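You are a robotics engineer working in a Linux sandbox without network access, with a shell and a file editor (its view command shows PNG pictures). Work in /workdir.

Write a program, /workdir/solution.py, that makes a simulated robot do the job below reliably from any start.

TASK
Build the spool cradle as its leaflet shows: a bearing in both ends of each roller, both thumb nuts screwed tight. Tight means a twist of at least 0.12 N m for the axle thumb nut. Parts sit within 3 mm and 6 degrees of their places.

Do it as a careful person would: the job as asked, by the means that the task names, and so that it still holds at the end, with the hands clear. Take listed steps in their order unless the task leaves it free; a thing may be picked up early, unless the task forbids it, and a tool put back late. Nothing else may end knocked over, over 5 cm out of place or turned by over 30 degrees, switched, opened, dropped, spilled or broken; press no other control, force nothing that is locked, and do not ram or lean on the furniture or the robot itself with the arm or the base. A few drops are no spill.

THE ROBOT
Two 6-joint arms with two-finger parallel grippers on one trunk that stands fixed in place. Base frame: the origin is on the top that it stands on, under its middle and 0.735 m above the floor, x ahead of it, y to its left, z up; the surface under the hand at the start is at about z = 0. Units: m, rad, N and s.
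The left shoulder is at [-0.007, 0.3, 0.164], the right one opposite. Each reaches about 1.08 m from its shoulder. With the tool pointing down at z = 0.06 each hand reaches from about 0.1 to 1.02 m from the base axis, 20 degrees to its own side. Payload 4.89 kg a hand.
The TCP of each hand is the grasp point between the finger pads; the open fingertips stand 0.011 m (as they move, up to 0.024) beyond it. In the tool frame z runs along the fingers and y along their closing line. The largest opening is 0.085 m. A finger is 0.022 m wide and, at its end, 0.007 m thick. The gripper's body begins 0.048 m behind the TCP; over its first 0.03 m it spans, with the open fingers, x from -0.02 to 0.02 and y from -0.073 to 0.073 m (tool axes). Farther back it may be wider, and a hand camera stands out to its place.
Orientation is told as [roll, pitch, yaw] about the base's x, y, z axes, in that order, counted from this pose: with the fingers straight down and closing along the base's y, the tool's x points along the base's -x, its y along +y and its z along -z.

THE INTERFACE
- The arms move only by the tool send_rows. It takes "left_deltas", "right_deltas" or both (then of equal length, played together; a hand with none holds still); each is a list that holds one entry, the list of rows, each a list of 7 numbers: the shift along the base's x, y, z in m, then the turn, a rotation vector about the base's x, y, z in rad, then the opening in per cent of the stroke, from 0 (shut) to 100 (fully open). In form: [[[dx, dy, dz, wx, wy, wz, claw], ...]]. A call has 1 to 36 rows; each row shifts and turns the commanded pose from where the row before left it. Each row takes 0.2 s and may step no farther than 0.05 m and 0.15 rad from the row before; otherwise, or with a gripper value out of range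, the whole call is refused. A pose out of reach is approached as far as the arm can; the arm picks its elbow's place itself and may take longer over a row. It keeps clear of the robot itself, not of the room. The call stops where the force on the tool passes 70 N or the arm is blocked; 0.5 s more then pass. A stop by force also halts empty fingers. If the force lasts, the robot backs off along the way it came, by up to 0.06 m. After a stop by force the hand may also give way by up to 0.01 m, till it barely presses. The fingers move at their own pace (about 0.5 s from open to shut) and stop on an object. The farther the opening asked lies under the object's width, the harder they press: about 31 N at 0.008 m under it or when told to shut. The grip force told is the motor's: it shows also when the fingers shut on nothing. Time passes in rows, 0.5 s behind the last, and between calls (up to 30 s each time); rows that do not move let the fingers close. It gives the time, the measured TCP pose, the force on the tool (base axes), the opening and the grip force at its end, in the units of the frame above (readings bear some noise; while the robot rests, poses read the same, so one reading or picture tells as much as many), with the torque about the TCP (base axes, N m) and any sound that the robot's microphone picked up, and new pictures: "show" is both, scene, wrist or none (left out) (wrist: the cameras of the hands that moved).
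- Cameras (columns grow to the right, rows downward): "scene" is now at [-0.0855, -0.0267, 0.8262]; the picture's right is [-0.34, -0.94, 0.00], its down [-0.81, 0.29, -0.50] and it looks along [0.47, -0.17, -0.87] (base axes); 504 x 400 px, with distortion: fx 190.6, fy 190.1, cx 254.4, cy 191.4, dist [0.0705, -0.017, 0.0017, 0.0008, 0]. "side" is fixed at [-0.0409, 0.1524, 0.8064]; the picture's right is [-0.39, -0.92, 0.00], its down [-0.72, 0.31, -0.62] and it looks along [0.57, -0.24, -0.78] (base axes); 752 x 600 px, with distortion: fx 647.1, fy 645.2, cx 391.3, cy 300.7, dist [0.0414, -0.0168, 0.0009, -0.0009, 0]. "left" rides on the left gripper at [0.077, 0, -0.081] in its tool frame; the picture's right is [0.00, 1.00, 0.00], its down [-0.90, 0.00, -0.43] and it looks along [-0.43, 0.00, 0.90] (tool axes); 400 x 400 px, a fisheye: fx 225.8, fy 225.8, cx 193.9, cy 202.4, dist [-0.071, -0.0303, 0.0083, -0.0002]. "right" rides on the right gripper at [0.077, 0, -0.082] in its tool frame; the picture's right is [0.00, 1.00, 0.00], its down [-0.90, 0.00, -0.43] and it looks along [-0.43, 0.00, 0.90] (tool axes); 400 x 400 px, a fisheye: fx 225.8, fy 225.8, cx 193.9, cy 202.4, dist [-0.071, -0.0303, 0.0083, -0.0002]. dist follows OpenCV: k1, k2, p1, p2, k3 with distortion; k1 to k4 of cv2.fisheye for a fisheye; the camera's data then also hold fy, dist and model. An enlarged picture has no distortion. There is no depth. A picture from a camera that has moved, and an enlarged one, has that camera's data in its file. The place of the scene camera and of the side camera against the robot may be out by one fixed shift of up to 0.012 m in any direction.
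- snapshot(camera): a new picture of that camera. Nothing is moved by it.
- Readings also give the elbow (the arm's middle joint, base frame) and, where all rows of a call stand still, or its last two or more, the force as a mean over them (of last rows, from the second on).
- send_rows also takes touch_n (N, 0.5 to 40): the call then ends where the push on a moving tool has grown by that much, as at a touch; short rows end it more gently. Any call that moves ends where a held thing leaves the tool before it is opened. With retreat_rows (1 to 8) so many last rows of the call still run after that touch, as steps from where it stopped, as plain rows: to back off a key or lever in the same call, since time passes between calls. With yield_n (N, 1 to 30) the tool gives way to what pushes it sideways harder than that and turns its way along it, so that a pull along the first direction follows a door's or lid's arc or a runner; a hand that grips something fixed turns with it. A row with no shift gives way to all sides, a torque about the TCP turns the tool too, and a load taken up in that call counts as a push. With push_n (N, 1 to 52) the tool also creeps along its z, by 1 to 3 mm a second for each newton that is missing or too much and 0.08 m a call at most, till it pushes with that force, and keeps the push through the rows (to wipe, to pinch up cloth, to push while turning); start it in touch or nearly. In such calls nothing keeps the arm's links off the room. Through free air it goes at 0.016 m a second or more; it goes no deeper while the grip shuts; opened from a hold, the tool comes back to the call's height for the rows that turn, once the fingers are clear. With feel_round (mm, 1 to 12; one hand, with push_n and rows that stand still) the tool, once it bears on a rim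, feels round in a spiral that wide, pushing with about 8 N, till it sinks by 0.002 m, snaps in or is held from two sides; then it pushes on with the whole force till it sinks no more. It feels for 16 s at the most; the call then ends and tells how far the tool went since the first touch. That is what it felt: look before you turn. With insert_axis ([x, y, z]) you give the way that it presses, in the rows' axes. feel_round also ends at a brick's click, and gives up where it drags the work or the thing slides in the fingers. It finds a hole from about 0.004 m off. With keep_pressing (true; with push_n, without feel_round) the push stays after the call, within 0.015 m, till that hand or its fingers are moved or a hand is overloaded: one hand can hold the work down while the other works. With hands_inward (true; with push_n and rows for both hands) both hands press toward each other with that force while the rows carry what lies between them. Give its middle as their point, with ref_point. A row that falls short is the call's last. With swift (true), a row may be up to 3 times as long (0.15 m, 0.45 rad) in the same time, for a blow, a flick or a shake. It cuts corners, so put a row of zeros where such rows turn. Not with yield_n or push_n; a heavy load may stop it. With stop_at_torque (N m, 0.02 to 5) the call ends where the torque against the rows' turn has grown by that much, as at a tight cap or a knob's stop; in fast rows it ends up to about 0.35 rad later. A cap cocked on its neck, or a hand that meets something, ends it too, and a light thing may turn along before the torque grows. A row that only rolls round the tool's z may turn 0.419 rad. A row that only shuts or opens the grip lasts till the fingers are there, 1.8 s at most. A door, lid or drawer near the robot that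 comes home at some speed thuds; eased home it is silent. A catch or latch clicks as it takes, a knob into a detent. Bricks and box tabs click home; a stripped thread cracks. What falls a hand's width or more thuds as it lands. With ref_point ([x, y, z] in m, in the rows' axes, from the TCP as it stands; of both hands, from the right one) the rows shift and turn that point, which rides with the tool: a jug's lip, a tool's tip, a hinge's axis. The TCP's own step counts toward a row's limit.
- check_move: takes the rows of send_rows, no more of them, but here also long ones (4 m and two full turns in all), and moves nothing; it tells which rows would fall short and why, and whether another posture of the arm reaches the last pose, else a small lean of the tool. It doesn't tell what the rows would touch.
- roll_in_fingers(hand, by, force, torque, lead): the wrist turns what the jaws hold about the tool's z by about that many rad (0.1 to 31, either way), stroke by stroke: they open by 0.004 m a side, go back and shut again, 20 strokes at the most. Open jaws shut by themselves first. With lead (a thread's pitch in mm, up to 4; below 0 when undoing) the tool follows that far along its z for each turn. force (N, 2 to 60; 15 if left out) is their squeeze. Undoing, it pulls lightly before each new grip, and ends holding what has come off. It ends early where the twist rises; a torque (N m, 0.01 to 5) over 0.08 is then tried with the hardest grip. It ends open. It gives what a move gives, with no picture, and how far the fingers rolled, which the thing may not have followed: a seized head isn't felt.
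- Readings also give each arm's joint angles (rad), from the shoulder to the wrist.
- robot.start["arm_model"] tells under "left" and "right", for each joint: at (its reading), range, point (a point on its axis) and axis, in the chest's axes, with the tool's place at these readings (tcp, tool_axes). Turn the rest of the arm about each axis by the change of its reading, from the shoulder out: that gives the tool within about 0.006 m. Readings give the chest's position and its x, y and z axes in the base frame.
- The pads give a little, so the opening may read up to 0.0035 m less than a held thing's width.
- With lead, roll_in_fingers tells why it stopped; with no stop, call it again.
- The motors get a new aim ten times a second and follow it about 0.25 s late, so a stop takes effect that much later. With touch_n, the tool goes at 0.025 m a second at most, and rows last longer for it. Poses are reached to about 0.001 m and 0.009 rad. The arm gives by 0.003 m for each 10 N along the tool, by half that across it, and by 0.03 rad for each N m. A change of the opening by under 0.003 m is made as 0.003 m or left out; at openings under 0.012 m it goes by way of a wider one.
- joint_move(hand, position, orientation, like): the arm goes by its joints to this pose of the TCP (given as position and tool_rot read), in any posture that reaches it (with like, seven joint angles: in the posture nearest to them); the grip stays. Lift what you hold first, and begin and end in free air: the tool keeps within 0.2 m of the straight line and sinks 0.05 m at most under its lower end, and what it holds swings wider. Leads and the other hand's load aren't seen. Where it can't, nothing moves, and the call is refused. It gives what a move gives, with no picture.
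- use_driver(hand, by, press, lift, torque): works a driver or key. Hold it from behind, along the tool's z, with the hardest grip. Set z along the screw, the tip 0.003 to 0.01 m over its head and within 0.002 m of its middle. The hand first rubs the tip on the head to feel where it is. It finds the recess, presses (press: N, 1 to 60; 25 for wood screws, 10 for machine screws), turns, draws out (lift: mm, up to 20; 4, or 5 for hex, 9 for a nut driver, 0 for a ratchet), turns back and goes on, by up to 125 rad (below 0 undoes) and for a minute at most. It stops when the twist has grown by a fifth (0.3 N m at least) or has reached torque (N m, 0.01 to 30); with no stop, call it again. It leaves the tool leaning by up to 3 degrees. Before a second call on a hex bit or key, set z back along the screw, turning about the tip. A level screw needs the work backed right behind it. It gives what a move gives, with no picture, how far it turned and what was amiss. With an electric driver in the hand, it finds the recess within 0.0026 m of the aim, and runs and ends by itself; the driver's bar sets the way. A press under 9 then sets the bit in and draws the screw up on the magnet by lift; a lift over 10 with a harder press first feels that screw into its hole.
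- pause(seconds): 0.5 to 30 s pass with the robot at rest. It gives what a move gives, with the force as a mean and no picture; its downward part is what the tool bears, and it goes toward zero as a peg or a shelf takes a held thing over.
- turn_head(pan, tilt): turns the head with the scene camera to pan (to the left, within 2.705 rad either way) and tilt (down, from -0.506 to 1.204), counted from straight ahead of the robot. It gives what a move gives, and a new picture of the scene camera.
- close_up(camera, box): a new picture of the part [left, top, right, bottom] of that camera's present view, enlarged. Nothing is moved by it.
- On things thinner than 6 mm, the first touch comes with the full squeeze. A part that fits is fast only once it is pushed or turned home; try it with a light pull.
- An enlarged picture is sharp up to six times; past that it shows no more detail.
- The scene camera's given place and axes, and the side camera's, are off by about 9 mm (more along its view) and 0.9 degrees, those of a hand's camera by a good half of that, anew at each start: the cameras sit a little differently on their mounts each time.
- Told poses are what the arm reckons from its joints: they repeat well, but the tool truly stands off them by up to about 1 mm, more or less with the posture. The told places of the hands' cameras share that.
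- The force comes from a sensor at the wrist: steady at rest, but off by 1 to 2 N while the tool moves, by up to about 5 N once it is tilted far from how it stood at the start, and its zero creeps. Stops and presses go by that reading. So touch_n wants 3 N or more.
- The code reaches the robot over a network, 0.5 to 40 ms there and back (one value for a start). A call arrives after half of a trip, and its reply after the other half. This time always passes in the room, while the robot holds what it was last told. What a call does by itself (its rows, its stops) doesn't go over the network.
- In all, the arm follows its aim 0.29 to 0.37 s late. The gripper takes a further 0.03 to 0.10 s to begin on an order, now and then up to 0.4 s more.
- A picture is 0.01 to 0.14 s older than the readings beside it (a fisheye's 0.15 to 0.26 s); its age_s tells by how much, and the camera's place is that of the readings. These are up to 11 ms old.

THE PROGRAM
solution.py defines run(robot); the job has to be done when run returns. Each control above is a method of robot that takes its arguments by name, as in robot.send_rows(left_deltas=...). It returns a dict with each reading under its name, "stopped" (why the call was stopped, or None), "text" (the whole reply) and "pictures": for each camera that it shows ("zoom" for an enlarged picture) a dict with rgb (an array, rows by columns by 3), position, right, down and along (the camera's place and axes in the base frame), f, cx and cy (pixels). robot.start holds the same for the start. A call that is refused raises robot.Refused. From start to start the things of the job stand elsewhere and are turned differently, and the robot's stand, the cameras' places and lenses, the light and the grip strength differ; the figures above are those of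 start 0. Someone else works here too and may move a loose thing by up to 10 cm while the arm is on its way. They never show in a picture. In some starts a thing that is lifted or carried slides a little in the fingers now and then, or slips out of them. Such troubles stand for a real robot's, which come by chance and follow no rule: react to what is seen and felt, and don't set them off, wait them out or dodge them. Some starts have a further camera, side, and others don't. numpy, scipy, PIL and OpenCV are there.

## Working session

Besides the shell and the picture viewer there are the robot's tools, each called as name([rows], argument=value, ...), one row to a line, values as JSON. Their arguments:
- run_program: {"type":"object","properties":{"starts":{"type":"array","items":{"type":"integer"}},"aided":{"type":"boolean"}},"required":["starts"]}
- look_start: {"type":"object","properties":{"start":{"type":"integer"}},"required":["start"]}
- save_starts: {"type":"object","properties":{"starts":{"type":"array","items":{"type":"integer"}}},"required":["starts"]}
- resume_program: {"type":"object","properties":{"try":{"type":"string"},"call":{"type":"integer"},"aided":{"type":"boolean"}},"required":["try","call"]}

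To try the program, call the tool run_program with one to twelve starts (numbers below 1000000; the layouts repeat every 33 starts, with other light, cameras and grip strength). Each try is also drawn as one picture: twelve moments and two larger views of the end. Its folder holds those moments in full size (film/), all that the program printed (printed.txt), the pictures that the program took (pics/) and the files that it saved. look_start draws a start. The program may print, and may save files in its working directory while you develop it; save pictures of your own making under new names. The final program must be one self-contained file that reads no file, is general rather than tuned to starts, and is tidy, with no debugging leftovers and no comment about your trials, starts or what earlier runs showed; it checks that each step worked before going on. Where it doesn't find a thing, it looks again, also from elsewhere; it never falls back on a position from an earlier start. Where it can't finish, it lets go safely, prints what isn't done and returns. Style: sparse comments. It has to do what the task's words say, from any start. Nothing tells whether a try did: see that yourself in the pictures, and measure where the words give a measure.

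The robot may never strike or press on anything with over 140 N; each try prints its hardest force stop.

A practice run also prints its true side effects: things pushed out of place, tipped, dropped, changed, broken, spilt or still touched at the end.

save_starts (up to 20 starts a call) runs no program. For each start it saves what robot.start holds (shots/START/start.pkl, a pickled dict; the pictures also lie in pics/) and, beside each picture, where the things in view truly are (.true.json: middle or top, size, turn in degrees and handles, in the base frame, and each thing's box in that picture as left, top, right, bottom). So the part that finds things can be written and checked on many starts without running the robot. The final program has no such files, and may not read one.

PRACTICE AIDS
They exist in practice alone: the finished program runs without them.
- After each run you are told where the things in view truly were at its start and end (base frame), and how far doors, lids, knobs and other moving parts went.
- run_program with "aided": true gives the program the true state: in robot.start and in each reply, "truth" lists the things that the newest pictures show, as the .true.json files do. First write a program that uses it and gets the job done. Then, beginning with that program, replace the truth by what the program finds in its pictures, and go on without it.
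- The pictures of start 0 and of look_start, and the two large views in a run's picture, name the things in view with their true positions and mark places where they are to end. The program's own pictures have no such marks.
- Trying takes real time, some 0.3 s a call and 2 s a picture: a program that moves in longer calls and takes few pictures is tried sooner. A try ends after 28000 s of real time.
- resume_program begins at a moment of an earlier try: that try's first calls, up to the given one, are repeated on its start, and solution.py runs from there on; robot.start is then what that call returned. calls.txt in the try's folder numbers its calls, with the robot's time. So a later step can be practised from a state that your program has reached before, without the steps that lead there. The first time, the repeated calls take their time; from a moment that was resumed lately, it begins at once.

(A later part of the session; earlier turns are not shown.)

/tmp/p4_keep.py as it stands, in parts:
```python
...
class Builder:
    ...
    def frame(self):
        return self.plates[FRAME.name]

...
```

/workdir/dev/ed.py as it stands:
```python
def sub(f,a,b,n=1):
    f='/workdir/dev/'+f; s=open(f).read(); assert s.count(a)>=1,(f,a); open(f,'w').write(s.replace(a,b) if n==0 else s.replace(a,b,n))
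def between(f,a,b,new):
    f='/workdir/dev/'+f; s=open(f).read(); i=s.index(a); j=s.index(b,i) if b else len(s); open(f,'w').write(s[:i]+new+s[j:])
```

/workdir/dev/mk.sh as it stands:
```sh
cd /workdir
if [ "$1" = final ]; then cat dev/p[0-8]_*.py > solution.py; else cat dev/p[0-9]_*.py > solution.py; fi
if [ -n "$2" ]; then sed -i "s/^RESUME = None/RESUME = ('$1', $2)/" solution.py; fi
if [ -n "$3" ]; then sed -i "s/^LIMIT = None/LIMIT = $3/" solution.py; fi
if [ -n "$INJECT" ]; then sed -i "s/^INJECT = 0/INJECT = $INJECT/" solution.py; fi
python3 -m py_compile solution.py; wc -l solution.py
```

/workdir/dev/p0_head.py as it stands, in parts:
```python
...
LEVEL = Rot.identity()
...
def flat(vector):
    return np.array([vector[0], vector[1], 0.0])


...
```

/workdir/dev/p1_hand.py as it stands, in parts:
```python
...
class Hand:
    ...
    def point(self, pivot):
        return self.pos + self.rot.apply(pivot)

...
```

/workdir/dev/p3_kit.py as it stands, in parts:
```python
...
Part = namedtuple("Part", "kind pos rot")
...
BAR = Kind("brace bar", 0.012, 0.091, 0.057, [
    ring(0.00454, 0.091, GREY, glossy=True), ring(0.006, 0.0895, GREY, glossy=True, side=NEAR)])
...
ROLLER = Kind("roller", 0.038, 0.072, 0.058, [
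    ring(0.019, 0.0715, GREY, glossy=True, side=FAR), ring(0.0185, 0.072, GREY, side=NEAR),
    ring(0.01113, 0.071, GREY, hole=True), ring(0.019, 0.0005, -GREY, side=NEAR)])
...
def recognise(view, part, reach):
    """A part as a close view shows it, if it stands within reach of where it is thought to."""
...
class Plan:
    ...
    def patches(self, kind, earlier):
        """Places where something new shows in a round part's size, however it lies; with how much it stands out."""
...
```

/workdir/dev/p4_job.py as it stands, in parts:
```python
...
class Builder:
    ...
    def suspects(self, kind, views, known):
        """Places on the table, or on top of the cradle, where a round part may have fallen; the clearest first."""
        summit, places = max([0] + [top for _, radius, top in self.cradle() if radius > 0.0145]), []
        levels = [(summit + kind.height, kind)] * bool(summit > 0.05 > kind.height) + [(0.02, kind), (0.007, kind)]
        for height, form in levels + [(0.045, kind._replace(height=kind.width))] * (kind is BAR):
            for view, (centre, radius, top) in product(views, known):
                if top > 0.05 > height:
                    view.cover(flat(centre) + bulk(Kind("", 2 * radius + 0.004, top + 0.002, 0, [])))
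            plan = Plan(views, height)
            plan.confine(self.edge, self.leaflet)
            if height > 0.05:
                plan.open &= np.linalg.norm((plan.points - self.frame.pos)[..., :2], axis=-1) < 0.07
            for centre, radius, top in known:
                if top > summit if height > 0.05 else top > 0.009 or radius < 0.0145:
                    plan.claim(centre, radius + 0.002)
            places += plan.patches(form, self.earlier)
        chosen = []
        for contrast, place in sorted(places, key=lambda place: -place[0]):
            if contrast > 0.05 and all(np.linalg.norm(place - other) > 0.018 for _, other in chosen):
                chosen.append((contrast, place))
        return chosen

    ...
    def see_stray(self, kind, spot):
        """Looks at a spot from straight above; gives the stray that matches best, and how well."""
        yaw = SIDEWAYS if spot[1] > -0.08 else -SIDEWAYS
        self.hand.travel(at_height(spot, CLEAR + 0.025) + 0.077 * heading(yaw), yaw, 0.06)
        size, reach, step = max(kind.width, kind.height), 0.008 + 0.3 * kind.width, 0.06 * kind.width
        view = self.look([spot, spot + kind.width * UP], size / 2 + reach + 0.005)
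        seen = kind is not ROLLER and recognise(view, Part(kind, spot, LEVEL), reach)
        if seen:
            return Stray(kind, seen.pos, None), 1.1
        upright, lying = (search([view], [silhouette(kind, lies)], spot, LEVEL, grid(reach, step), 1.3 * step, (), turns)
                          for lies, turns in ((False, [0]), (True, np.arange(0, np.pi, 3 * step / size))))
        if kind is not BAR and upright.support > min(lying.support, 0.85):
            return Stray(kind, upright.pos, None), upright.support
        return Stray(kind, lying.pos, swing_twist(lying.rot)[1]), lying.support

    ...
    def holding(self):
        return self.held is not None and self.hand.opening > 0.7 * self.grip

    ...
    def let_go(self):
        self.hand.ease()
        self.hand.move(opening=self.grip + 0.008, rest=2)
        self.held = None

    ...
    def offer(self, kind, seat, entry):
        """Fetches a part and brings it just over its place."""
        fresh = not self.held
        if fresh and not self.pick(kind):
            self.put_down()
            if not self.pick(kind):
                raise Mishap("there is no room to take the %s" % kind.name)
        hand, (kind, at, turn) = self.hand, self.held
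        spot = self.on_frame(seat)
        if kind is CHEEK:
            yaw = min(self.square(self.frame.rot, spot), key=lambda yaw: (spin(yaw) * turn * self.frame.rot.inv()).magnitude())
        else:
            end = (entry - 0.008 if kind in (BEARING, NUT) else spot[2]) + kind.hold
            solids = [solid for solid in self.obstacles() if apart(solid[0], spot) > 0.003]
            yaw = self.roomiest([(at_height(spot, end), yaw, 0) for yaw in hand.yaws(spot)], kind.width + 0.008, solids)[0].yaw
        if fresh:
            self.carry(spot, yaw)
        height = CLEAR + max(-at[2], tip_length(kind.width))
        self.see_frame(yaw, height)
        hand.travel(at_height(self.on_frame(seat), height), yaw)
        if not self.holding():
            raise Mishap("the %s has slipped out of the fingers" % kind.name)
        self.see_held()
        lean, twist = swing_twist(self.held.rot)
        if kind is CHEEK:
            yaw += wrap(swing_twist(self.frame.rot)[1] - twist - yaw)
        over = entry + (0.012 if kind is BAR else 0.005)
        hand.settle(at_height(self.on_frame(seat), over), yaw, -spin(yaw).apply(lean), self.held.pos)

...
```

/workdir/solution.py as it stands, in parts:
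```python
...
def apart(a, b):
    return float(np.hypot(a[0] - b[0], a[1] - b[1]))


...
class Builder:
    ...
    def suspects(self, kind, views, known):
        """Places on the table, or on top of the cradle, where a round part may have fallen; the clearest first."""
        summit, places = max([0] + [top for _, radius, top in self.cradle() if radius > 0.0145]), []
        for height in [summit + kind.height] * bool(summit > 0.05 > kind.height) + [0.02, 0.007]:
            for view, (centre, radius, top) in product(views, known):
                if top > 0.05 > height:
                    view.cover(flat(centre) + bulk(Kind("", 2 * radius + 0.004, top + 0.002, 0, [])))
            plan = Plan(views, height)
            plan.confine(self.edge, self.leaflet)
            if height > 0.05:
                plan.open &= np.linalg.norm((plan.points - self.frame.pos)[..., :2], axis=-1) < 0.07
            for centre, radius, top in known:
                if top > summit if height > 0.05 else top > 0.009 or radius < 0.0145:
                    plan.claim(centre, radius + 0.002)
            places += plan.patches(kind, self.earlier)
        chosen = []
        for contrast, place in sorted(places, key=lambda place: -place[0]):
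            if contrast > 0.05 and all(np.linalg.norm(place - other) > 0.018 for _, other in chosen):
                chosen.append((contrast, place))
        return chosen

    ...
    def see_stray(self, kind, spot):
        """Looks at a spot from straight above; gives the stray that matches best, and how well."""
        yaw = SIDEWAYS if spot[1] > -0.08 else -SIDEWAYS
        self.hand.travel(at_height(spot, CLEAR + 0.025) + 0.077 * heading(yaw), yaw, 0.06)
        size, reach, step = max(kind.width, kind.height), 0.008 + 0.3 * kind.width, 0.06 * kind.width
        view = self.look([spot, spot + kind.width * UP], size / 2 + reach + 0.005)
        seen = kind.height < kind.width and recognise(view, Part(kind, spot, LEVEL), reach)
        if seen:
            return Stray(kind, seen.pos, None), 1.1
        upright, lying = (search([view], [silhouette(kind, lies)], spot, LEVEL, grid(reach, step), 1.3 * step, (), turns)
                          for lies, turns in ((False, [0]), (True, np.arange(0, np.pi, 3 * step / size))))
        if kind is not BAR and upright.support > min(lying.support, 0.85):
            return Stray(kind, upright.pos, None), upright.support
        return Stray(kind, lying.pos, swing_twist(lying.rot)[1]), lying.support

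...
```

```bash
cd /workdir; python3 - <<'E'
import sys; sys.path.insert(0,'dev')
from ed import *
sub('p4_job.py','''        levels = [(summit + kind.height, kind)] * bool(summit > 0.05 > kind.height) + [(0.02, kind), (0.007, kind)]
        for height, form in levels + [(0.045, kind._replace(height=kind.width))] * (kind is BAR):
''','''        for height in [summit + kind.height] * bool(summit > 0.05 > kind.height) + [0.02, 0.007]:
''')
sub('p4_job.py','places += plan.patches(form, self.earlier)','places += plan.patches(kind, self.earlier)')
sub('p4_job.py','seen = kind is not ROLLER and recognise(','seen = kind.height < kind.width and recognise(')
sub('p4_job.py','''        if not self.holding():
            self.held = None
        elif self.begun is not None:
            self.let_go()
''','''        if self.held and not self.holding():
            # It may have landed upright under the hand.
            self.loose.append(Part(self.held.kind, flat(self.hand.point(self.held.pos)), LEVEL))
            self.held = None
        elif self.held and self.begun is not None:
            self.let_go()
''')
E
grep -n "stood" dev/p4_job.py; grep -h "carry\|DROP" runs/046_start13[378]/log.txt | cut -c1-150 | head -50; ls shots | head -50 | tr '\n' ' '
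```

```text
97:        stood = [part for part in self.loose if part.kind is BAR and part.pos[2] < 0.002]
99:        self.loose = stood + racked + plan.rounds() + [cheek] * bool(cheek)
[40]    carry [ 435.5 -160.3    8. ] -1.8203 -> None pos [ 527.5 -111.3  124.2] aim [ 527.7 -111.   124.3] F [-0.1  0.5 -0.2] open 12.0 
[59]    carry [ 457.  -139.1    8. ] -2.5611 -> None pos [ 523.9 -118.3  124.5] aim [ 523.8 -118.4  124.3] F [ 0.1 -0.4 -0.3] open 11.5 
[78]    carry [ 433.1 -198.5   11. ] -1.5986 -> None pos [556.9 -71.7  59.7] aim [557.  -71.7  59.8] F [-0.1 -0.3 -0.4] open 22.1 
[80] ## DROP bearing [557.  -71.6 151.4] open 0.0
[112]    carry [ 430.  -196.9   11. ] -1.6003 -> None pos [647.7 -29.5  60.2] aim [647.8 -29.3  59.8] F [-0.1 -0.7 -0.7] open 22.1 
[157]    carry [ 496.  -137.8   11. ] -2.5212 -> None pos [570.9 -38.6  59.8] aim [571.3 -38.1  59.8] F [ 0.1 -0.5  0.1] open 20.4 
[203]    carry [ 434.  -199.8   11. ] -1.5988 -> None pos [ 381.6 -151.5  115.8] aim [ 381.3 -151.6  116.1] F [-0.2 -0.3 -0.4] open 37.6 
[223]    carry [ 496.9 -138.1   11. ] -0.1646 -> None pos [ 434.4 -100.6  115.8] aim [ 434.5 -101.1  116.1] F [-0.6 -0.7  0.3] open 36.7 
[244]    carry [ 433.8 -199.6   76. ] -1.5988 -> None pos [607.9 -34.8  60. ] aim [607.8 -34.5  59.8] F [ 0.4 -0.6  0. ] open 22.1 
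[247] ## DROP bearing [557.1 -95.8 151.6] open 0.0
[355]    carry [ 430.  -196.9   76. ] -1.6003 -> None pos [ 344.1 -141.7   51.1] aim [ 343.8 -141.9   51.2] F [-0.6 -0.8  0.3] open 21.6 
[387]    carry [ 496.8 -138.    76. ] -2.5207 -> None pos [401.8 -69.2  51.6] aim [401.5 -68.8  51.3] F [-0.7 -0.3  0.3] open 22.1 
[420]    carry [ 434. -200.   83.] -1.5990 -> None pos [ 567.3 -170.5   51.5] aim [ 567.5 -170.7   51.4] F [ 0.2 -0.6  0.2] open 14.1 
[439]    carry [ 498.2 -139.    83. ] -2.5205 -> None pos [ 352.3 -157.    51.4] aim [ 352.2 -157.7   51.4] F [-0.1 -1.1  0.3] open 14.1 
[458]    carry [ 459.6 -162.4   91. ] -2.3729 -> None pos [440.5 -48.   46.7] aim [440.2 -47.9  46.7] F [ 0.3 -0.8 -0.1] open 56.1 
[460] ## DROP cheek [440.7 -48.  148.2] open 0.0
[487]    carry [ 458. -160.   91.] -2.4086 -> None pos [440.6 -47.4  47.2] aim [440.2 -47.9  46.7] F [-0.1 -1.3 -0.4] open 56.1 
[507]    carry [ 435.2 -200.4   99. ] -1.5981 -> None pos [ 327.2 -140.1   54.2] aim [ 326.7 -140.3   54.4] F [ 0.2 -1.4  0.2] open 28.3 
[512] ## DROP thumb nut [ 435.3 -200.   155.1] open 0.0
[538]    carry [ 435.2 -195.3   99. ] -1.5932 -> None pos [ 312.3 -202.8   54.3] aim [ 312.6 -203.3   54.4] F [ 0.3 -1.4  0.3] open 28.3 
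[644]    carry [ 498.7 -139.1   99. ] -1.4729 -> None pos [ 317.6 -154.6   54.4] aim [ 317.1 -155.3   54.4] F [ 0.5 -1.6 -0.1] open 28.8 
[40]    carry [ 314.2 -158.9    8. ] -2.7480 -> None pos [ 365.  -139.   124.5] aim [ 365.1 -138.6  124.4] F [ 0.3  0.  -0.6] open 12.1 
[60]    carry [ 343.8 -164.3    8. ] -0.3591 -> None pos [ 378.6 -153.1  124.1] aim [ 378.7 -152.7  124.3] F [ 0.2  0.6 -0.4] open 12.1 
[62] ## DROP brace bar [ 378.5 -153.1  209.3] open 0.0
[131]    carry [ 343.2 -163.5    8. ] -0.3592 -> None pos [ 370.6 -145.   119.1] aim [ 370.9 -145.1  119.4] F [ 0.5  0.4 -0.2] open 12.1 
[153] ## DROP bearing [497.9 -60.1  59.4] open 0.0
[229]    carry [ 281. -179.   11.] -2.0250 -> None pos [626.8 -29.3  59.3] aim [626.9 -29.   59.8] F [ 0.   0.  -1.1] open 21.9 
[273]    carry [ 368.5 -193.6   11. ] -1.4039 -> None pos [609.4  27.5  59.8] aim [609.5  28.   59.8] F [ 0.6  0.3 -0.8] open 21.6 
[316]    carry [ 281.6 -178.6   11. ] -2.5474 -> None pos [ 422.7 -185.5  116.4] aim [ 422.1 -185.9  116.1] F [ 0.3  0.3 -0.5] open 37.2 
[339]    carry [ 368.5 -194.5   11. ] -1.1430 -> None pos [ 286.8 -123.8  116.1] aim [ 286.8 -124.4  116.1] F [-0.3  0.2 -0.8] open 37.6 
[360] ## DROP bearing [603.4 -13.2  59.5] open 0.0
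[451]    carry [ 281. -177.   76.] -2.0233 -> None pos [ 470.4 -163.3   51. ] aim [ 470.5 -163.6   51.3] F [ 0.3 -0.2 -0.4] open 21.3 
[482]    carry [ 368.3 -194.5   76. ] -1.4050 -> None pos [ 425.  -120.6   50.8] aim [ 424.4 -120.7   51.3] F [-0.1  0.5 -0.3] open 20.4 
[515]    carry [ 282.1 -178.9   83. ] -2.0234 -> None pos [ 276.3 -100.    51.5] aim [ 276.4 -100.    51.4] F [ 0.4  0.3 -0.3] open 13.3 
[518] ## DROP spacer [ 303.1 -226.2  152.9] open 0.0
[546]    carry [ 280.9 -174.6   83. ] -2.2832 -> None pos [230.2 -82.6  51.8] aim [230.6 -82.5  51.4] F [ 0.3  0.4 -0.4] open 12.4 
[585]    carry [ 367.9 -192.8   83. ] -1.4039 -> None pos [ 318.1 -243.4   51.7] aim [ 318.4 -243.7   51.4] F [-0.3 -0.7 -1. ] open 13.6 
[606] ## DROP cheek [403.  -36.1  46.5] open 0.0
[631]    carry [ 326. -176.   91.] -0.1571 -> None pos [380.7 -77.   46.8] aim [380.8 -76.6  46.7] F [ 0.1  0.1 -1.3] open 55.9 
[653]    carry [ 282.3 -179.2   99. ] -1.4999 -> None pos [ 189.  -109.1   54.3] aim [ 189.4 -109.1   54.4] F [ 0.1  0.4 -0.5] open 28.7 
[745]    carry [ 369.2 -194.9   99. ] -1.6662 -> None pos [306.7 -97.5  53.6] aim [307.4 -98.4  54.4] F [ 0.  -0.2  0. ] open 28.7 
[40]    carry [ 431.7 -204.5    8. ] -1.3436 -> None pos [ 465.9 -203.2  124.6] aim [ 465.8 -203.2  124.4] F [0.2 0.5 0.1] open 11.9 
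[42] ## DROP brace bar [ 465.9 -203.4  209.4] open 0.0
[144]    carry [ 430.8 -204.5    8. ] -1.3446 -> None pos [ 464.6 -202.8  123.7] aim [ 465.1 -202.   124.4] F [0.5 0.2 0.1] open 11.9 
[167] ## DROP brace bar [ 424.5 -145.1  119.3] open 0.0
[274]    carry [ 435.5 -174.8    8. ] -1.8349 -> None pos [ 423.9 -145.3  119.1] aim [ 424.1 -145.2  119.3] F [-0.1  0.2  0.4] open 11.6 
[295]    carry [ 451.7 -237.2   11. ] -1.6142 -> None pos [ 556.4 -171.1   59.4] aim [ 556.5 -171.8   59.8] F [ 0.2 -0.3  0.5] open 22.1 
[340]    carry [ 468. -151.   11.] -2.0390 -> None pos [ 557.6 -142.7   59.9] aim [ 557.1 -142.4   59.8] F [ 0.4 -0.3 -0.3] open 22.1 
[385]    carry [ 453.  -237.4   11. ] -1.0895 -> None pos [ 378.6 -221.6  116.4] aim [ 378.7 -222.   116.1] F [ 0.  -0.3 -0.4] open 37.7 
[392] ## DROP roller [ 452.6 -238.   196.4] open 0.0
0 1 10 11 2 3 4 5 6 7 8 9 
```

```bash
cd /workdir; python3 - <<'E'
import sys; sys.path.insert(0,'dev')
from ed import *
sub('p4_job.py','''            # It may have landed upright under the hand.
            self.loose.append(Part(self.held.kind, flat(self.hand.point(self.held.pos)), LEVEL))
            self.held = None
''','''            # It may have landed upright under the hand.
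            below = Part(self.held.kind, flat(self.hand.point(self.held.pos)), LEVEL)
            self.loose += [below] * (apart(below.pos, self.frame.pos) > 0.04)
            self.held = None
''')
E
sh dev/mk.sh; grep -n "^INJECT\|^LIMIT\|^RESUME" solution.py
```

```text
1527 solution.py
1472:INJECT = 0
1473:LIMIT = None
1479:RESUME = None
```

run_program(starts=[165,166,167,168,169,170,171,172,173,174,175,176], aided=true)

```text
start 165: the program ran to its end; ended at 1211 s after 636 calls; force stops 0; side effects: none; picture: runs/047_start165/film.png
truly, at the start (base frame, m): cradle frame middle [0.33, -0.197, 0.055], turned 162.0 degrees; sealed roller bearing middle [0.678, -0.029, 0.015], turned 169.0 degrees; sealed roller bearing middle [0.637, -0.021, 0.015], turned 169.0 degrees; sealed roller bearing middle [0.67, -0.07, 0.015], turned 169.0 degrees; sealed roller bearing middle [0.629, -0.062, 0.015], turned 169.0 degrees; flanged roller middle [0.272, -0.082, 0.036], turned -114.0 degrees; axle spacer middle [0.483, -0.078, 0.004], turned 151.0 degrees; brace bar middle [0.659, -0.125, 0.051], turned 169.0 degrees; flanged roller middle [0.544, -0.19, 0.036], turned 123.0 degrees; axle spacer middle [0.187, -0.104, 0.004], turned 37.0 degrees; brace bar middle [0.618, -0.117, 0.051], turned 169.0 degrees; cradle cheek middle [0.339, 0.022, 0.004], turned -13.0 degrees; axle thumb nut middle [0.517, 0.023, 0.007], turned -107.0 degrees; axle thumb nut middle [0.255, -0.28, 0.007], turned 3.0 degrees; spool cradle leaflet middle [0.546, -0.414, 0.133], turned -170.0 degrees; bearing rack middle [0.648, -0.073, 0.011], turned 169.0 degrees
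truly, at the end (base frame, m): cradle frame middle [0.333, -0.198, 0.055], turned 163.0 degrees; sealed roller bearing middle [0.373, -0.221, 0.08], turned 143.0 degrees; sealed roller bearing middle [0.289, -0.195, 0.079], turned 93.0 degrees; sealed roller bearing middle [0.373, -0.221, 0.015], turned 146.0 degrees; sealed roller bearing middle [0.289, -0.195, 0.014], turned 97.0 degrees; flanged roller middle [0.373, -0.221, 0.047], turned -82.0 degrees; axle spacer middle [0.288, -0.196, 0.087], turned 14.0 degrees; brace bar middle [0.352, -0.189, 0.054], turned -95.0 degrees; flanged roller middle [0.288, -0.195, 0.047], turned 109.0 degrees; axle spacer middle [0.373, -0.221, 0.087], turned 38.0 degrees; brace bar middle [0.323, -0.18, 0.054], turned 18.0 degrees; cradle cheek middle [0.333, -0.198, 0.094], turned 163.0 degrees; axle thumb nut middle [0.288, -0.195, 0.107], turned -102.0 degrees; axle thumb nut middle [0.373, -0.221, 0.107], turned -137.0 degrees; spool cradle leaflet middle [0.546, -0.414, 0.133], turned -170.0 degrees; bearing rack middle [0.648, -0.073, 0.011], turned 168.0 degrees
The spool cradle is built.

start 166: the program ran to its end; ended at 999 s after 511 calls; force stops 0; side effects: none; picture: runs/047_start166/film.png
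truly, at the start (base frame, m): cradle frame middle [0.456, -0.16, 0.055], turned -135.0 degrees; sealed roller bearing middle [0.656, 0.012, 0.015], turned 168.0 degrees; sealed roller bearing middle [0.615, 0.021, 0.015], turned 168.0 degrees; sealed roller bearing middle [0.647, -0.029, 0.015], turned 168.0 degrees; sealed roller bearing middle [0.606, -0.02, 0.015], turned 168.0 degrees; flanged roller middle [0.333, -0.108, 0.036], turned -117.0 degrees; axle spacer middle [0.567, -0.17, 0.004], turned -30.0 degrees; brace bar middle [0.635, -0.083, 0.051], turned 168.0 degrees; flanged roller middle [0.312, -0.028, 0.036], turned 169.0 degrees; axle spacer middle [0.167, -0.181, 0.004], turned 98.0 degrees; brace bar middle [0.594, -0.075, 0.051], turned 168.0 degrees; cradle cheek middle [0.436, -0.027, 0.004], turned -173.0 degrees; axle thumb nut middle [0.179, -0.058, 0.007], turned 76.0 degrees; axle thumb nut middle [0.253, -0.206, 0.007], turned 168.0 degrees; spool cradle leaflet middle [0.404, -0.403, 0.133], turned 164.0 degrees; bearing rack middle [0.625, -0.031, 0.011], turned 168.0 degrees
truly, at the end (base frame, m): cradle frame middle [0.46, -0.162, 0.055], turned -135.0 degrees; sealed roller bearing middle [0.498, -0.138, 0.079], turned 166.0 degrees; sealed roller bearing middle [0.436, -0.2, 0.079], turned -125.0 degrees; sealed roller bearing middle [0.498, -0.138, 0.015], turned 149.0 degrees; sealed roller bearing middle [0.436, -0.201, 0.014], turned -138.0 degrees; flanged roller middle [0.436, -0.201, 0.047], turned -115.0 degrees; axle spacer middle [0.436, -0.201, 0.087], turned -55.0 degrees; brace bar middle [0.46, -0.141, 0.054], turned 111.0 degrees; flanged roller middle [0.498, -0.138, 0.047], turned -112.0 degrees; axle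 spacer middle [0.498, -0.138, 0.087], turned 121.0 degrees; brace bar middle [0.439, -0.162, 0.054], turned 79.0 degrees; cradle cheek middle [0.459, -0.162, 0.094], turned -135.0 degrees; axle thumb nut middle [0.436, -0.2, 0.107], turned 75.0 degrees; axle thumb nut middle [0.498, -0.138, 0.107], turned 174.0 degrees; bearing rack middle [0.625, -0.031, 0.011], turned 168.0 degrees; spool cradle leaflet middle [0.404, -0.403, 0.133], turned 164.0 degrees
The spool cradle is built.

start 167: the program ran to its end; ended at 1105 s after 599 calls; force stops 0; side effects: none; picture: runs/047_start167/film.png
truly, at the start (base frame, m): cradle frame middle [0.449, -0.113, 0.055], turned 10.0 degrees; sealed roller bearing middle [0.633, -0.066, 0.015], turned 162.0 degrees; sealed roller bearing middle [0.593, -0.053, 0.015], turned 162.0 degrees; sealed roller bearing middle [0.62, -0.106, 0.015], turned 162.0 degrees; sealed roller bearing middle [0.58, -0.093, 0.015], turned 162.0 degrees; flanged roller middle [0.174, -0.041, 0.036], turned 10.0 degrees; axle spacer middle [0.529, 0.042, 0.004], turned -58.0 degrees; brace bar middle [0.603, -0.159, 0.051], turned 162.0 degrees; flanged roller middle [0.309, -0.113, 0.036], turned -123.0 degrees; axle spacer middle [0.306, -0.182, 0.004], turned -169.0 degrees; brace bar middle [0.563, -0.147, 0.051], turned 162.0 degrees; cradle cheek middle [0.422, 0.009, 0.004], turned -73.0 degrees; axle thumb nut middle [0.318, -0.025, 0.007], turned -89.0 degrees; axle thumb nut middle [0.339, 0.025, 0.007], turned -11.0 degrees; spool cradle leaflet middle [0.522, -0.384, 0.133], turned -164.0 degrees; bearing rack middle [0.598, -0.106, 0.011], turned 162.0 degrees
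truly, at the end (base frame, m): cradle frame middle [0.453, -0.107, 0.055], turned 22.0 degrees; sealed roller bearing middle [0.409, -0.114, 0.08], turned -165.0 degrees; sealed roller bearing middle [0.49, -0.081, 0.079], turned 136.0 degrees; sealed roller bearing middle [0.409, -0.114, 0.015], turned -159.0 degrees; sealed roller bearing middle [0.49, -0.081, 0.015], turned 139.0 degrees; flanged roller middle [0.409, -0.114, 0.047], turned 126.0 degrees; axle spacer middle [0.49, -0.081, 0.087], turned -57.0 degrees; brace bar middle [0.445, -0.126, 0.054], turned 93.0 degrees; flanged roller middle [0.49, -0.081, 0.047], turned -143.0 degrees; axle spacer middle [0.409, -0.114, 0.087], turned -102.0 degrees; brace bar middle [0.473, -0.115, 0.054], turned 51.0 degrees; cradle cheek middle [0.453, -0.107, 0.095], turned 22.0 degrees; axle thumb nut middle [0.49, -0.081, 0.107], turned -86.0 degrees; axle thumb nut middle [0.409, -0.114, 0.107], turned 5.0 degrees; bearing rack middle [0.598, -0.106, 0.011], turned 162.0 degrees; spool cradle leaflet middle [0.522, -0.384, 0.133], turned -164.0 degrees
The spool cradle is built.

start 168: the program ran to its end; ended at 1036 s after 527 calls; force stops 0; side effects: none; picture: runs/047_start168/film.png
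truly, at the start (base frame, m): cradle frame middle [0.48, -0.164, 0.055], turned -20.0 degrees; sealed roller bearing middle [0.678, 0.017, 0.015], turned 164.0 degrees; sealed roller bearing middle [0.637, 0.029, 0.015], turned 164.0 degrees; sealed roller bearing middle [0.666, -0.023, 0.015], turned 164.0 degrees; sealed roller bearing middle [0.625, -0.012, 0.015], turned 164.0 degrees; flanged roller middle [0.274, 0.006, 0.036], turned 23.0 degrees; axle spacer middle [0.271, -0.099, 0.004], turned 144.0 degrees; brace bar middle [0.65, -0.077, 0.051], turned 164.0 degrees; flanged roller middle [0.291, -0.2, 0.036], turned -150.0 degrees; axle spacer middle [0.349, -0.114, 0.004], turned 60.0 degrees; brace bar middle [0.61, -0.065, 0.051], turned 164.0 degrees; cradle cheek middle [0.482, 0.008, 0.004], turned 1.0 degrees; axle thumb nut middle [0.415, -0.074, 0.007], turned 85.0 degrees; axle thumb nut middle [0.159, 0.006, 0.007], turned 30.0 degrees; spool cradle leaflet middle [0.498, -0.403, 0.133], turned 172.0 degrees; bearing rack middle [0.644, -0.024, 0.011], turned 164.0 degrees
truly, at the end (base frame, m): cradle frame middle [0.484, -0.161, 0.055], turned -16.0 degrees; sealed roller bearing middle [0.445, -0.139, 0.08], turned 163.0 degrees; sealed roller bearing middle [0.529, -0.163, 0.08], turned 87.0 degrees; sealed roller bearing middle [0.445, -0.139, 0.015], turned -137.0 degrees; sealed roller bearing middle [0.53, -0.164, 0.015], turned 92.0 degrees; flanged roller middle [0.445, -0.139, 0.047], turned 43.0 degrees; axle spacer middle [0.445, -0.139, 0.087], turned 158.0 degrees; brace bar middle [0.466, -0.171, 0.054], turned -132.0 degrees; flanged roller middle [0.53, -0.164, 0.047], turned 153.0 degrees; axle spacer middle [0.53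, -0.163, 0.087], turned 14.0 degrees; brace bar middle [0.495, -0.179, 0.054], turned 4.0 degrees; cradle cheek middle [0.484, -0.161, 0.095], turned -16.0 degrees; axle thumb nut middle [0.53, -0.164, 0.107], turned 119.0 degrees; axle thumb nut middle [0.445, -0.139, 0.107], turned 128.0 degrees; spool cradle leaflet middle [0.498, -0.403, 0.133], turned 172.0 degrees; bearing rack middle [0.643, -0.024, 0.011], turned 164.0 degrees
The spool cradle is built.

start 169: the program ran to its end; ended at 1040 s after 525 calls; force stops 0; side effects: none; picture: runs/047_start169/film.png
truly, at the start (base frame, m): cradle frame middle [0.553, -0.172, 0.055], turned -16.0 degrees; sealed roller bearing middle [0.663, 0.024, 0.015], turned -162.0 degrees; sealed roller bearing middle [0.623, 0.011, 0.015], turned -162.0 degrees; sealed roller bearing middle [0.675, -0.016, 0.015], turned -162.0 degrees; sealed roller bearing middle [0.635, -0.029, 0.015], turned -162.0 degrees; flanged roller middle [0.357, -0.182, 0.036], turned 32.0 degrees; axle spacer middle [0.455, -0.158, 0.004], turned 56.0 degrees; brace bar middle [0.692, -0.069, 0.051], turned -162.0 degrees; flanged roller middle [0.247, 0.029, 0.036], turned 4.0 degrees; axle spacer middle [0.461, -0.045, 0.004], turned -91.0 degrees; brace bar middle [0.652, -0.082, 0.051], turned -162.0 degrees; cradle cheek middle [0.528, -0.025, 0.004], turned 94.0 degrees; axle thumb nut middle [0.353, 0.053, 0.007], turned 125.0 degrees; axle thumb nut middle [0.22, -0.218, 0.007], turned -177.0 degrees; spool cradle leaflet middle [0.517, -0.356, 0.133], turned -174.0 degrees; bearing rack middle [0.658, -0.029, 0.011], turned -162.0 degrees
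truly, at the end (base frame, m): cradle frame middle [0.557, -0.176, 0.055], turned -17.0 degrees; sealed roller bearing middle [0.518, -0.154, 0.08], turned 150.0 degrees; sealed roller bearing middle [0.602, -0.179, 0.08], turned 94.0 degrees; sealed roller bearing middle [0.518, -0.153, 0.015], turned 154.0 degrees; sealed roller bearing middle [0.602, -0.179, 0.015], turned 95.0 degrees; flanged roller middle [0.602, -0.179, 0.047], turned -16.0 degrees; axle spacer middle [0.518, -0.153, 0.087], turned 118.0 degrees; brace bar middle [0.538, -0.186, 0.054], turned -100.0 degrees; flanged roller middle [0.518, -0.153, 0.047], turned 30.0 degrees; axle spacer middle [0.602, -0.179, 0.087], turned -69.0 degrees; brace bar middle [0.567, -0.195, 0.054], turned -172.0 degrees; cradle cheek middle [0.557, -0.176, 0.095], turned -17.0 degrees; axle thumb nut middle [0.602, -0.179, 0.107], turned 125.0 degrees; axle thumb nut middle [0.518, -0.153, 0.107], turned 175.0 degrees; spool cradle leaflet middle [0.517, -0.356, 0.133], turned -174.0 degrees; bearing rack middle [0.658, -0.029, 0.011], turned -162.0 degrees
The spool cradle is built.

start 170: the program ran to its end; ended at 1024 s after 527 calls; force stops 0; side effects: none; picture: runs/047_start170/film.png
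truly, at the start (base frame, m): cradle frame middle [0.326, -0.176, 0.055], turned 170.0 degrees; sealed roller bearing middle [0.646, 0.008, 0.015], turned 152.0 degrees; sealed roller bearing middle [0.609, 0.028, 0.015], turned 152.0 degrees; sealed roller bearing middle [0.627, -0.029, 0.015], turned 152.0 degrees; sealed roller bearing middle [0.59, -0.009, 0.015], turned 152.0 degrees; flanged roller middle [0.511, -0.191, 0.036], turned 161.0 degrees; axle spacer middle [0.265, 0.054, 0.004], turned 109.0 degrees; brace bar middle [0.601, -0.078, 0.051], turned 152.0 degrees; flanged roller middle [0.251, -0.094, 0.036], turned 35.0 degrees; axle spacer middle [0.166, 0.035, 0.004], turned -111.0 degrees; brace bar middle [0.563, -0.059, 0.051], turned 152.0 degrees; cradle cheek middle [0.42, -0.005, 0.004], turned 21.0 degrees; axle thumb nut middle [0.247, -0.005, 0.007], turned 15.0 degrees; axle thumb nut middle [0.176, -0.1, 0.007], turned -13.0 degrees; spool cradle leaflet middle [0.427, -0.42, 0.133], turned 164.0 degrees; bearing rack middle [0.605, -0.025, 0.011], turned 152.0 degrees
truly, at the end (base frame, m): cradle frame middle [0.326, -0.174, 0.055], turned 171.0 degrees; sealed roller bearing middle [0.368, -0.191, 0.079], turned -147.0 degrees; sealed roller bearing middle [0.281, -0.176, 0.08], turned 58.0 degrees; sealed roller bearing middle [0.368, -0.191, 0.015], turned -148.0 degrees; sealed roller bearing middle [0.281, -0.176, 0.015], turned 109.0 degrees; flanged roller middle [0.281, -0.176, 0.047], turned 102.0 degrees; axle spacer middle [0.368, -0.191, 0.087], turned 106.0 degrees; brace bar middle [0.343, -0.161, 0.054], turned -134.0 degrees; flanged roller middle [0.368, -0.191, 0.047], turned 53.0 degrees; axle spacer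 middle [0.281, -0.177, 0.087], turned -136.0 degrees; brace bar middle [0.313, -0.156, 0.054], turned 26.0 degrees; cradle cheek middle [0.326, -0.173, 0.095], turned 171.0 degrees; axle thumb nut middle [0.281, -0.176, 0.107], turned 22.0 degrees; axle thumb nut middle [0.368, -0.191, 0.107], turned -19.0 degrees; spool cradle leaflet middle [0.427, -0.42, 0.133], turned 164.0 degrees; bearing rack middle [0.605, -0.025, 0.011], turned 152.0 degrees
The spool cradle is built.

start 171: the program ran to its end; ended at 1034 s after 524 calls; force stops 0; side effects: none; picture: runs/047_start171/film.png
truly, at the start (base frame, m): cradle frame middle [0.449, -0.193, 0.055], turned -101.0 degrees; sealed roller bearing middle [0.634, -0.094, 0.015], turned -167.0 degrees; sealed roller bearing middle [0.593, -0.103, 0.015], turned -167.0 degrees; sealed roller bearing middle [0.643, -0.135, 0.015], turned -167.0 degrees; sealed roller bearing middle [0.602, -0.144, 0.015], turned -167.0 degrees; flanged roller middle [0.233, -0.193, 0.036], turned -120.0 degrees; axle spacer middle [0.531, -0.217, 0.004], turned 3.0 degrees; brace bar middle [0.656, -0.189, 0.051], turned -167.0 degrees; flanged roller middle [0.172, -0.04, 0.036], turned -86.0 degrees; axle spacer middle [0.357, -0.085, 0.004], turned 80.0 degrees; brace bar middle [0.615, -0.199, 0.051], turned -167.0 degrees; cradle cheek middle [0.454, -0.04, 0.004], turned -140.0 degrees; axle thumb nut middle [0.253, 0.01, 0.007], turned 109.0 degrees; axle thumb nut middle [0.439, 0.071, 0.007], turned -126.0 degrees; spool cradle leaflet middle [0.545, -0.409, 0.133], turned -179.0 degrees; bearing rack middle [0.624, -0.146, 0.011], turned -167.0 degrees
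truly, at the end (base frame, m): cradle frame middle [0.445, -0.192, 0.055], turned -97.0 degrees; sealed roller bearing middle [0.461, -0.15, 0.08], turned -180.0 degrees; sealed roller bearing middle [0.45, -0.237, 0.08], turned 136.0 degrees; sealed roller bearing middle [0.46, -0.15, 0.015], turned 160.0 degrees; sealed roller bearing middle [0.45, -0.237, 0.015], turned -175.0 degrees; flanged roller middle [0.45, -0.237, 0.047], turned -88.0 degrees; axle spacer middle [0.45, -0.237, 0.087], turned 121.0 degrees; brace bar middle [0.432, -0.176, 0.054], turned -176.0 degrees; flanged roller middle [0.461, -0.15, 0.047], turned -52.0 degrees; axle spacer middle [0.461, -0.15, 0.087], turned 87.0 degrees; brace bar middle [0.429, -0.205, 0.054], turned -67.0 degrees; cradle cheek middle [0.445, -0.193, 0.095], turned -97.0 degrees; axle thumb nut middle [0.45, -0.237, 0.107], turned 111.0 degrees; axle thumb nut middle [0.46, -0.15, 0.107], turned -128.0 degrees; bearing rack middle [0.624, -0.146, 0.011], turned -167.0 degrees; spool cradle leaflet middle [0.545, -0.409, 0.133], turned -179.0 degrees
The spool cradle is built.

start 172: the program ran to its end; ended at 1061 s after 548 calls; force stops 0; side effects: none; picture: runs/047_start172/film.png
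truly, at the start (base frame, m): cradle frame middle [0.421, -0.166, 0.055], turned 46.0 degrees; sealed roller bearing middle [0.655, 0.014, 0.015], turned -176.0 degrees; sealed roller bearing middle [0.613, 0.012, 0.015], turned -176.0 degrees; sealed roller bearing middle [0.658, -0.027, 0.015], turned -176.0 degrees; sealed roller bearing middle [0.616, -0.03, 0.015], turned -176.0 degrees; flanged roller middle [0.177, -0.176, 0.036], turned 151.0 degrees; axle spacer middle [0.274, -0.028, 0.004], turned -130.0 degrees; brace bar middle [0.662, -0.083, 0.051], turned -176.0 degrees; flanged roller middle [0.496, -0.054, 0.036], turned -115.0 degrees; axle spacer middle [0.341, 0.001, 0.004], turned 114.0 degrees; brace bar middle [0.62, -0.086, 0.051], turned -176.0 degrees; cradle cheek middle [0.504, 0.021, 0.004], turned -3.0 degrees; axle thumb nut middle [0.241, -0.164, 0.007], turned -163.0 degrees; axle thumb nut middle [0.345, -0.044, 0.007], turned -28.0 degrees; spool cradle leaflet middle [0.392, -0.406, 0.133], turned 163.0 degrees; bearing rack middle [0.637, -0.036, 0.011], turned -176.0 degrees
truly, at the end (base frame, m): cradle frame middle [0.426, -0.164, 0.055], turned 53.0 degrees; sealed roller bearing middle [0.392, -0.193, 0.08], turned 145.0 degrees; sealed roller bearing middle [0.444, -0.122, 0.08], turned -126.0 degrees; sealed roller bearing middle [0.392, -0.193, 0.015], turned 77.0 degrees; sealed roller bearing middle [0.444, -0.122, 0.015], turned 145.0 degrees; flanged roller middle [0.444, -0.123, 0.047], turned 166.0 degrees; axle spacer middle [0.444, -0.122, 0.087], turned -120.0 degrees; brace bar middle [0.429, -0.184, 0.054], turned 142.0 degrees; flanged roller middle [0.392, -0.193, 0.047], turned 176.0 degrees;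 axle spacer middle [0.391, -0.193, 0.087], turned 50.0 degrees; brace bar middle [0.447, -0.16, 0.054], turned 87.0 degrees; cradle cheek middle [0.426, -0.164, 0.095], turned 53.0 degrees; axle thumb nut middle [0.392, -0.193, 0.107], turned -166.0 degrees; axle thumb nut middle [0.444, -0.122, 0.107], turned -14.0 degrees; spool cradle leaflet middle [0.392, -0.406, 0.133], turned 163.0 degrees; bearing rack middle [0.637, -0.036, 0.011], turned -176.0 degrees
The spool cradle is built.

start 173: the program ran to its end; ended at 1002 s after 540 calls; force stops 0; side effects: none; picture: runs/047_start173/film.png
truly, at the start (base frame, m): cradle frame middle [0.499, -0.093, 0.055], turned 105.0 degrees; sealed roller bearing middle [0.7, -0.062, 0.015], turned 147.0 degrees; sealed roller bearing middle [0.665, -0.039, 0.015], turned 147.0 degrees; sealed roller bearing middle [0.677, -0.097, 0.015], turned 147.0 degrees; sealed roller bearing middle [0.642, -0.074, 0.015], turned 147.0 degrees; flanged roller middle [0.241, -0.126, 0.036], turned -41.0 degrees; axle spacer middle [0.56, 0.055, 0.004], turned 169.0 degrees; brace bar middle [0.647, -0.144, 0.051], turned 147.0 degrees; flanged roller middle [0.207, 0.002, 0.036], turned -98.0 degrees; axle spacer middle [0.483, 0.073, 0.004], turned 143.0 degrees; brace bar middle [0.612, -0.121, 0.051], turned 147.0 degrees; cradle cheek middle [0.37, -0.033, 0.004], turned -104.0 degrees; axle thumb nut middle [0.232, -0.201, 0.007], turned -105.0 degrees; axle thumb nut middle [0.342, 0.106, 0.007], turned -172.0 degrees; spool cradle leaflet middle [0.535, -0.357, 0.133], turned -168.0 degrees; bearing rack middle [0.656, -0.091, 0.011], turned 147.0 degrees
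truly, at the end (base frame, m): cradle frame middle [0.501, -0.092, 0.055], turned 101.0 degrees; sealed roller bearing middle [0.499, -0.137, 0.079], turned 146.0 degrees; sealed roller bearing middle [0.483, -0.05, 0.079], turned 165.0 degrees; sealed roller bearing middle [0.499, -0.137, 0.015], turned 160.0 degrees; sealed roller bearing middle [0.483, -0.05, 0.015], turned 153.0 degrees; flanged roller middle [0.483, -0.05, 0.047], turned -9.0 degrees; axle spacer middle [0.499, -0.137, 0.087], turned 175.0 degrees; brace bar middle [0.518, -0.104, 0.054], turned 155.0 degrees; flanged roller middle [0.499, -0.137, 0.047], turned -50.0 degrees; axle spacer middle [0.482, -0.05, 0.087], turned 168.0 degrees; brace bar middle [0.513, -0.074, 0.054], turned 129.0 degrees; cradle cheek middle [0.501, -0.091, 0.095], turned 101.0 degrees; axle thumb nut middle [0.483, -0.05, 0.107], turned -113.0 degrees; axle thumb nut middle [0.499, -0.137, 0.107], turned -170.0 degrees; spool cradle leaflet middle [0.535, -0.357, 0.133], turned -168.0 degrees; bearing rack middle [0.656, -0.091, 0.011], turned 147.0 degrees
The spool cradle is built.

start 174: the program ran to its end; ended at 1014 s after 530 calls; force stops 0; side effects: none; picture: runs/047_start174/film.png
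truly, at the start (base frame, m): cradle frame middle [0.4, -0.108, 0.055], turned 1.0 degrees; sealed roller bearing middle [0.604, -0.02, 0.015], turned -159.0 degrees; sealed roller bearing middle [0.564, -0.035, 0.015], turned -159.0 degrees; sealed roller bearing middle [0.619, -0.059, 0.015], turned -159.0 degrees; sealed roller bearing middle [0.58, -0.074, 0.015], turned -159.0 degrees; flanged roller middle [0.316, -0.237, 0.036], turned 76.0 degrees; axle spacer middle [0.473, -0.031, 0.004], turned -78.0 degrees; brace bar middle [0.639, -0.111, 0.051], turned -159.0 degrees; flanged roller middle [0.188, -0.23, 0.036], turned -79.0 degrees; axle spacer middle [0.168, 0.04, 0.004], turned 3.0 degrees; brace bar middle [0.6, -0.126, 0.051], turned -159.0 degrees; cradle cheek middle [0.359, 0.004, 0.004], turned -178.0 degrees; axle thumb nut middle [0.492, -0.213, 0.007], turned 44.0 degrees; axle thumb nut middle [0.251, -0.066, 0.007], turned -126.0 degrees; spool cradle leaflet middle [0.5, -0.406, 0.133], turned 180.0 degrees; bearing rack middle [0.602, -0.073, 0.011], turned -159.0 degrees
truly, at the end (base frame, m): cradle frame middle [0.402, -0.108, 0.055], turned 5.0 degrees; sealed roller bearing middle [0.357, -0.102, 0.079], turned -170.0 degrees; sealed roller bearing middle [0.445, -0.095, 0.08], turned -105.0 degrees; sealed roller bearing middle [0.357, -0.102, 0.015], turned -169.0 degrees; sealed roller bearing middle [0.445, -0.095, 0.015], turned 106.0 degrees; flanged roller middle [0.357, -0.102, 0.047], turned 121.0 degrees; axle spacer middle [0.444, -0.094, 0.087], turned 143.0 degrees; brace bar middle [0.388, -0.124, 0.054], turned -65.0 degrees; flanged roller middle [0.445, -0.095, 0.047], turned -109.0 degrees; axle spacer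 middle [0.357, -0.102, 0.087], turned 126.0 degrees; brace bar middle [0.418, -0.122, 0.054], turned -150.0 degrees; cradle cheek middle [0.402, -0.109, 0.095], turned 5.0 degrees; axle thumb nut middle [0.357, -0.102, 0.107], turned 61.0 degrees; axle thumb nut middle [0.445, -0.095, 0.107], turned -106.0 degrees; bearing rack middle [0.602, -0.073, 0.011], turned -159.0 degrees; spool cradle leaflet middle [0.5, -0.406, 0.133], turned 180.0 degrees
The spool cradle is built.

start 175: the program ran to its end; ended at 1052 s after 552 calls; force stops 0; side effects: none; picture: runs/047_start175/film.png
truly, at the start (base frame, m): cradle frame middle [0.379, -0.089, 0.055], turned 0.0 degrees; sealed roller bearing middle [0.629, -0.074, 0.015], turned -166.0 degrees; sealed roller bearing middle [0.588, -0.085, 0.015], turned -166.0 degrees; sealed roller bearing middle [0.639, -0.115, 0.015], turned -166.0 degrees; sealed roller bearing middle [0.599, -0.125, 0.015], turned -166.0 degrees; flanged roller middle [0.418, -0.187, 0.036], turned 93.0 degrees; axle spacer middle [0.598, -0.007, 0.004], turned 141.0 degrees; brace bar middle [0.653, -0.169, 0.051], turned -166.0 degrees; flanged roller middle [0.184, -0.068, 0.036], turned 27.0 degrees; axle spacer middle [0.254, -0.036, 0.004], turned 34.0 degrees; brace bar middle [0.612, -0.18, 0.051], turned -166.0 degrees; cradle cheek middle [0.407, -0.006, 0.004], turned -178.0 degrees; axle thumb nut middle [0.301, -0.156, 0.007], turned -158.0 degrees; axle thumb nut middle [0.307, 0.05, 0.007], turned -92.0 degrees; spool cradle leaflet middle [0.458, -0.419, 0.133], turned -176.0 degrees; bearing rack middle [0.621, -0.127, 0.011], turned -166.0 degrees
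truly, at the end (base frame, m): cradle frame middle [0.379, -0.09, 0.055], turned -1.0 degrees; sealed roller bearing middle [0.336, -0.079, 0.079], turned -175.0 degrees; sealed roller bearing middle [0.424, -0.081, 0.08], turned -116.0 degrees; sealed roller bearing middle [0.336, -0.079, 0.015], turned -178.0 degrees; sealed roller bearing middle [0.423, -0.081, 0.015], turned 84.0 degrees; flanged roller middle [0.424, -0.081, 0.047], turned 54.0 degrees; axle spacer middle [0.336, -0.079, 0.087], turned 166.0 degrees; brace bar middle [0.364, -0.105, 0.054], turned -74.0 degrees; flanged roller middle [0.336, -0.079, 0.047], turned 67.0 degrees; axle spacer middle [0.423, -0.08, 0.087], turned 5.0 degrees; brace bar middle [0.394, -0.105, 0.054], turned -162.0 degrees; cradle cheek middle [0.379, -0.09, 0.095], turned -1.0 degrees; axle thumb nut middle [0.424, -0.081, 0.107], turned -162.0 degrees; axle thumb nut middle [0.336, -0.079, 0.107], turned -84.0 degrees; bearing rack middle [0.621, -0.127, 0.011], turned -166.0 degrees; green grease pot middle [0.055, 0.085, 0.03], turned 90.0 degrees
The spool cradle is built.

start 176: the program ran to its end; ended at 1101 s after 589 calls; force stops 0; side effects: none; picture: runs/047_start176/film.png
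truly, at the start (base frame, m): cradle frame middle [0.386, -0.152, 0.055], turned 54.0 degrees; sealed roller bearing middle [0.688, -0.136, 0.015], turned 164.0 degrees; sealed roller bearing middle [0.648, -0.124, 0.015], turned 164.0 degrees; sealed roller bearing middle [0.677, -0.176, 0.015], turned 164.0 degrees; sealed roller bearing middle [0.636, -0.165, 0.015], turned 164.0 degrees; flanged roller middle [0.266, 0.05, 0.036], turned -143.0 degrees; axle spacer middle [0.265, -0.038, 0.004], turned 92.0 degrees; brace bar middle [0.661, -0.23, 0.051], turned 164.0 degrees; flanged roller middle [0.238, -0.168, 0.036], turned -113.0 degrees; axle spacer middle [0.246, -0.112, 0.004], turned 46.0 degrees; brace bar middle [0.621, -0.218, 0.051], turned 164.0 degrees; cradle cheek middle [0.385, 0.045, 0.004], turned 11.0 degrees; axle thumb nut middle [0.518, -0.154, 0.007], turned -97.0 degrees; axle thumb nut middle [0.161, -0.04, 0.007], turned -51.0 degrees; bearing rack middle [0.654, -0.177, 0.011], turned 164.0 degrees; square fan middle [0.85, -0.245, 0.005], turned 175.0 degrees
truly, at the end (base frame, m): cradle frame middle [0.383, -0.148, 0.055], turned 53.0 degrees; sealed roller bearing middle [0.348, -0.177, 0.08], turned 61.0 degrees; sealed roller bearing middle [0.402, -0.107, 0.08], turned 138.0 degrees; sealed roller bearing middle [0.348, -0.177, 0.015], turned 64.0 degrees; sealed roller bearing middle [0.401, -0.107, 0.015], turned 121.0 degrees; flanged roller middle [0.349, -0.177, 0.047], turned 146.0 degrees; axle spacer middle [0.401, -0.106, 0.087], turned 87.0 degrees; brace bar middle [0.386, -0.169, 0.054], turned 119.0 degrees; flanged roller middle [0.402, -0.107, 0.047], turned -112.0 degrees; axle spacer middle [0.348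, -0.176, 0.087], turned -14.0 degrees; brace bar middle [0.404, -0.145, 0.054], turned 81.0 degrees; cradle cheek middle [0.383, -0.147, 0.095], turned 53.0 degrees; axle thumb nut middle [0.401, -0.107, 0.107], turned -116.0 degrees; axle thumb nut middle [0.348, -0.177, 0.107], turned -50.0 degrees; spool cradle leaflet middle [0.372, -0.415, 0.133], turned -171.0 degrees; bearing rack middle [0.654, -0.177, 0.011], turned 164.0 degrees
The spool cradle is built.
```

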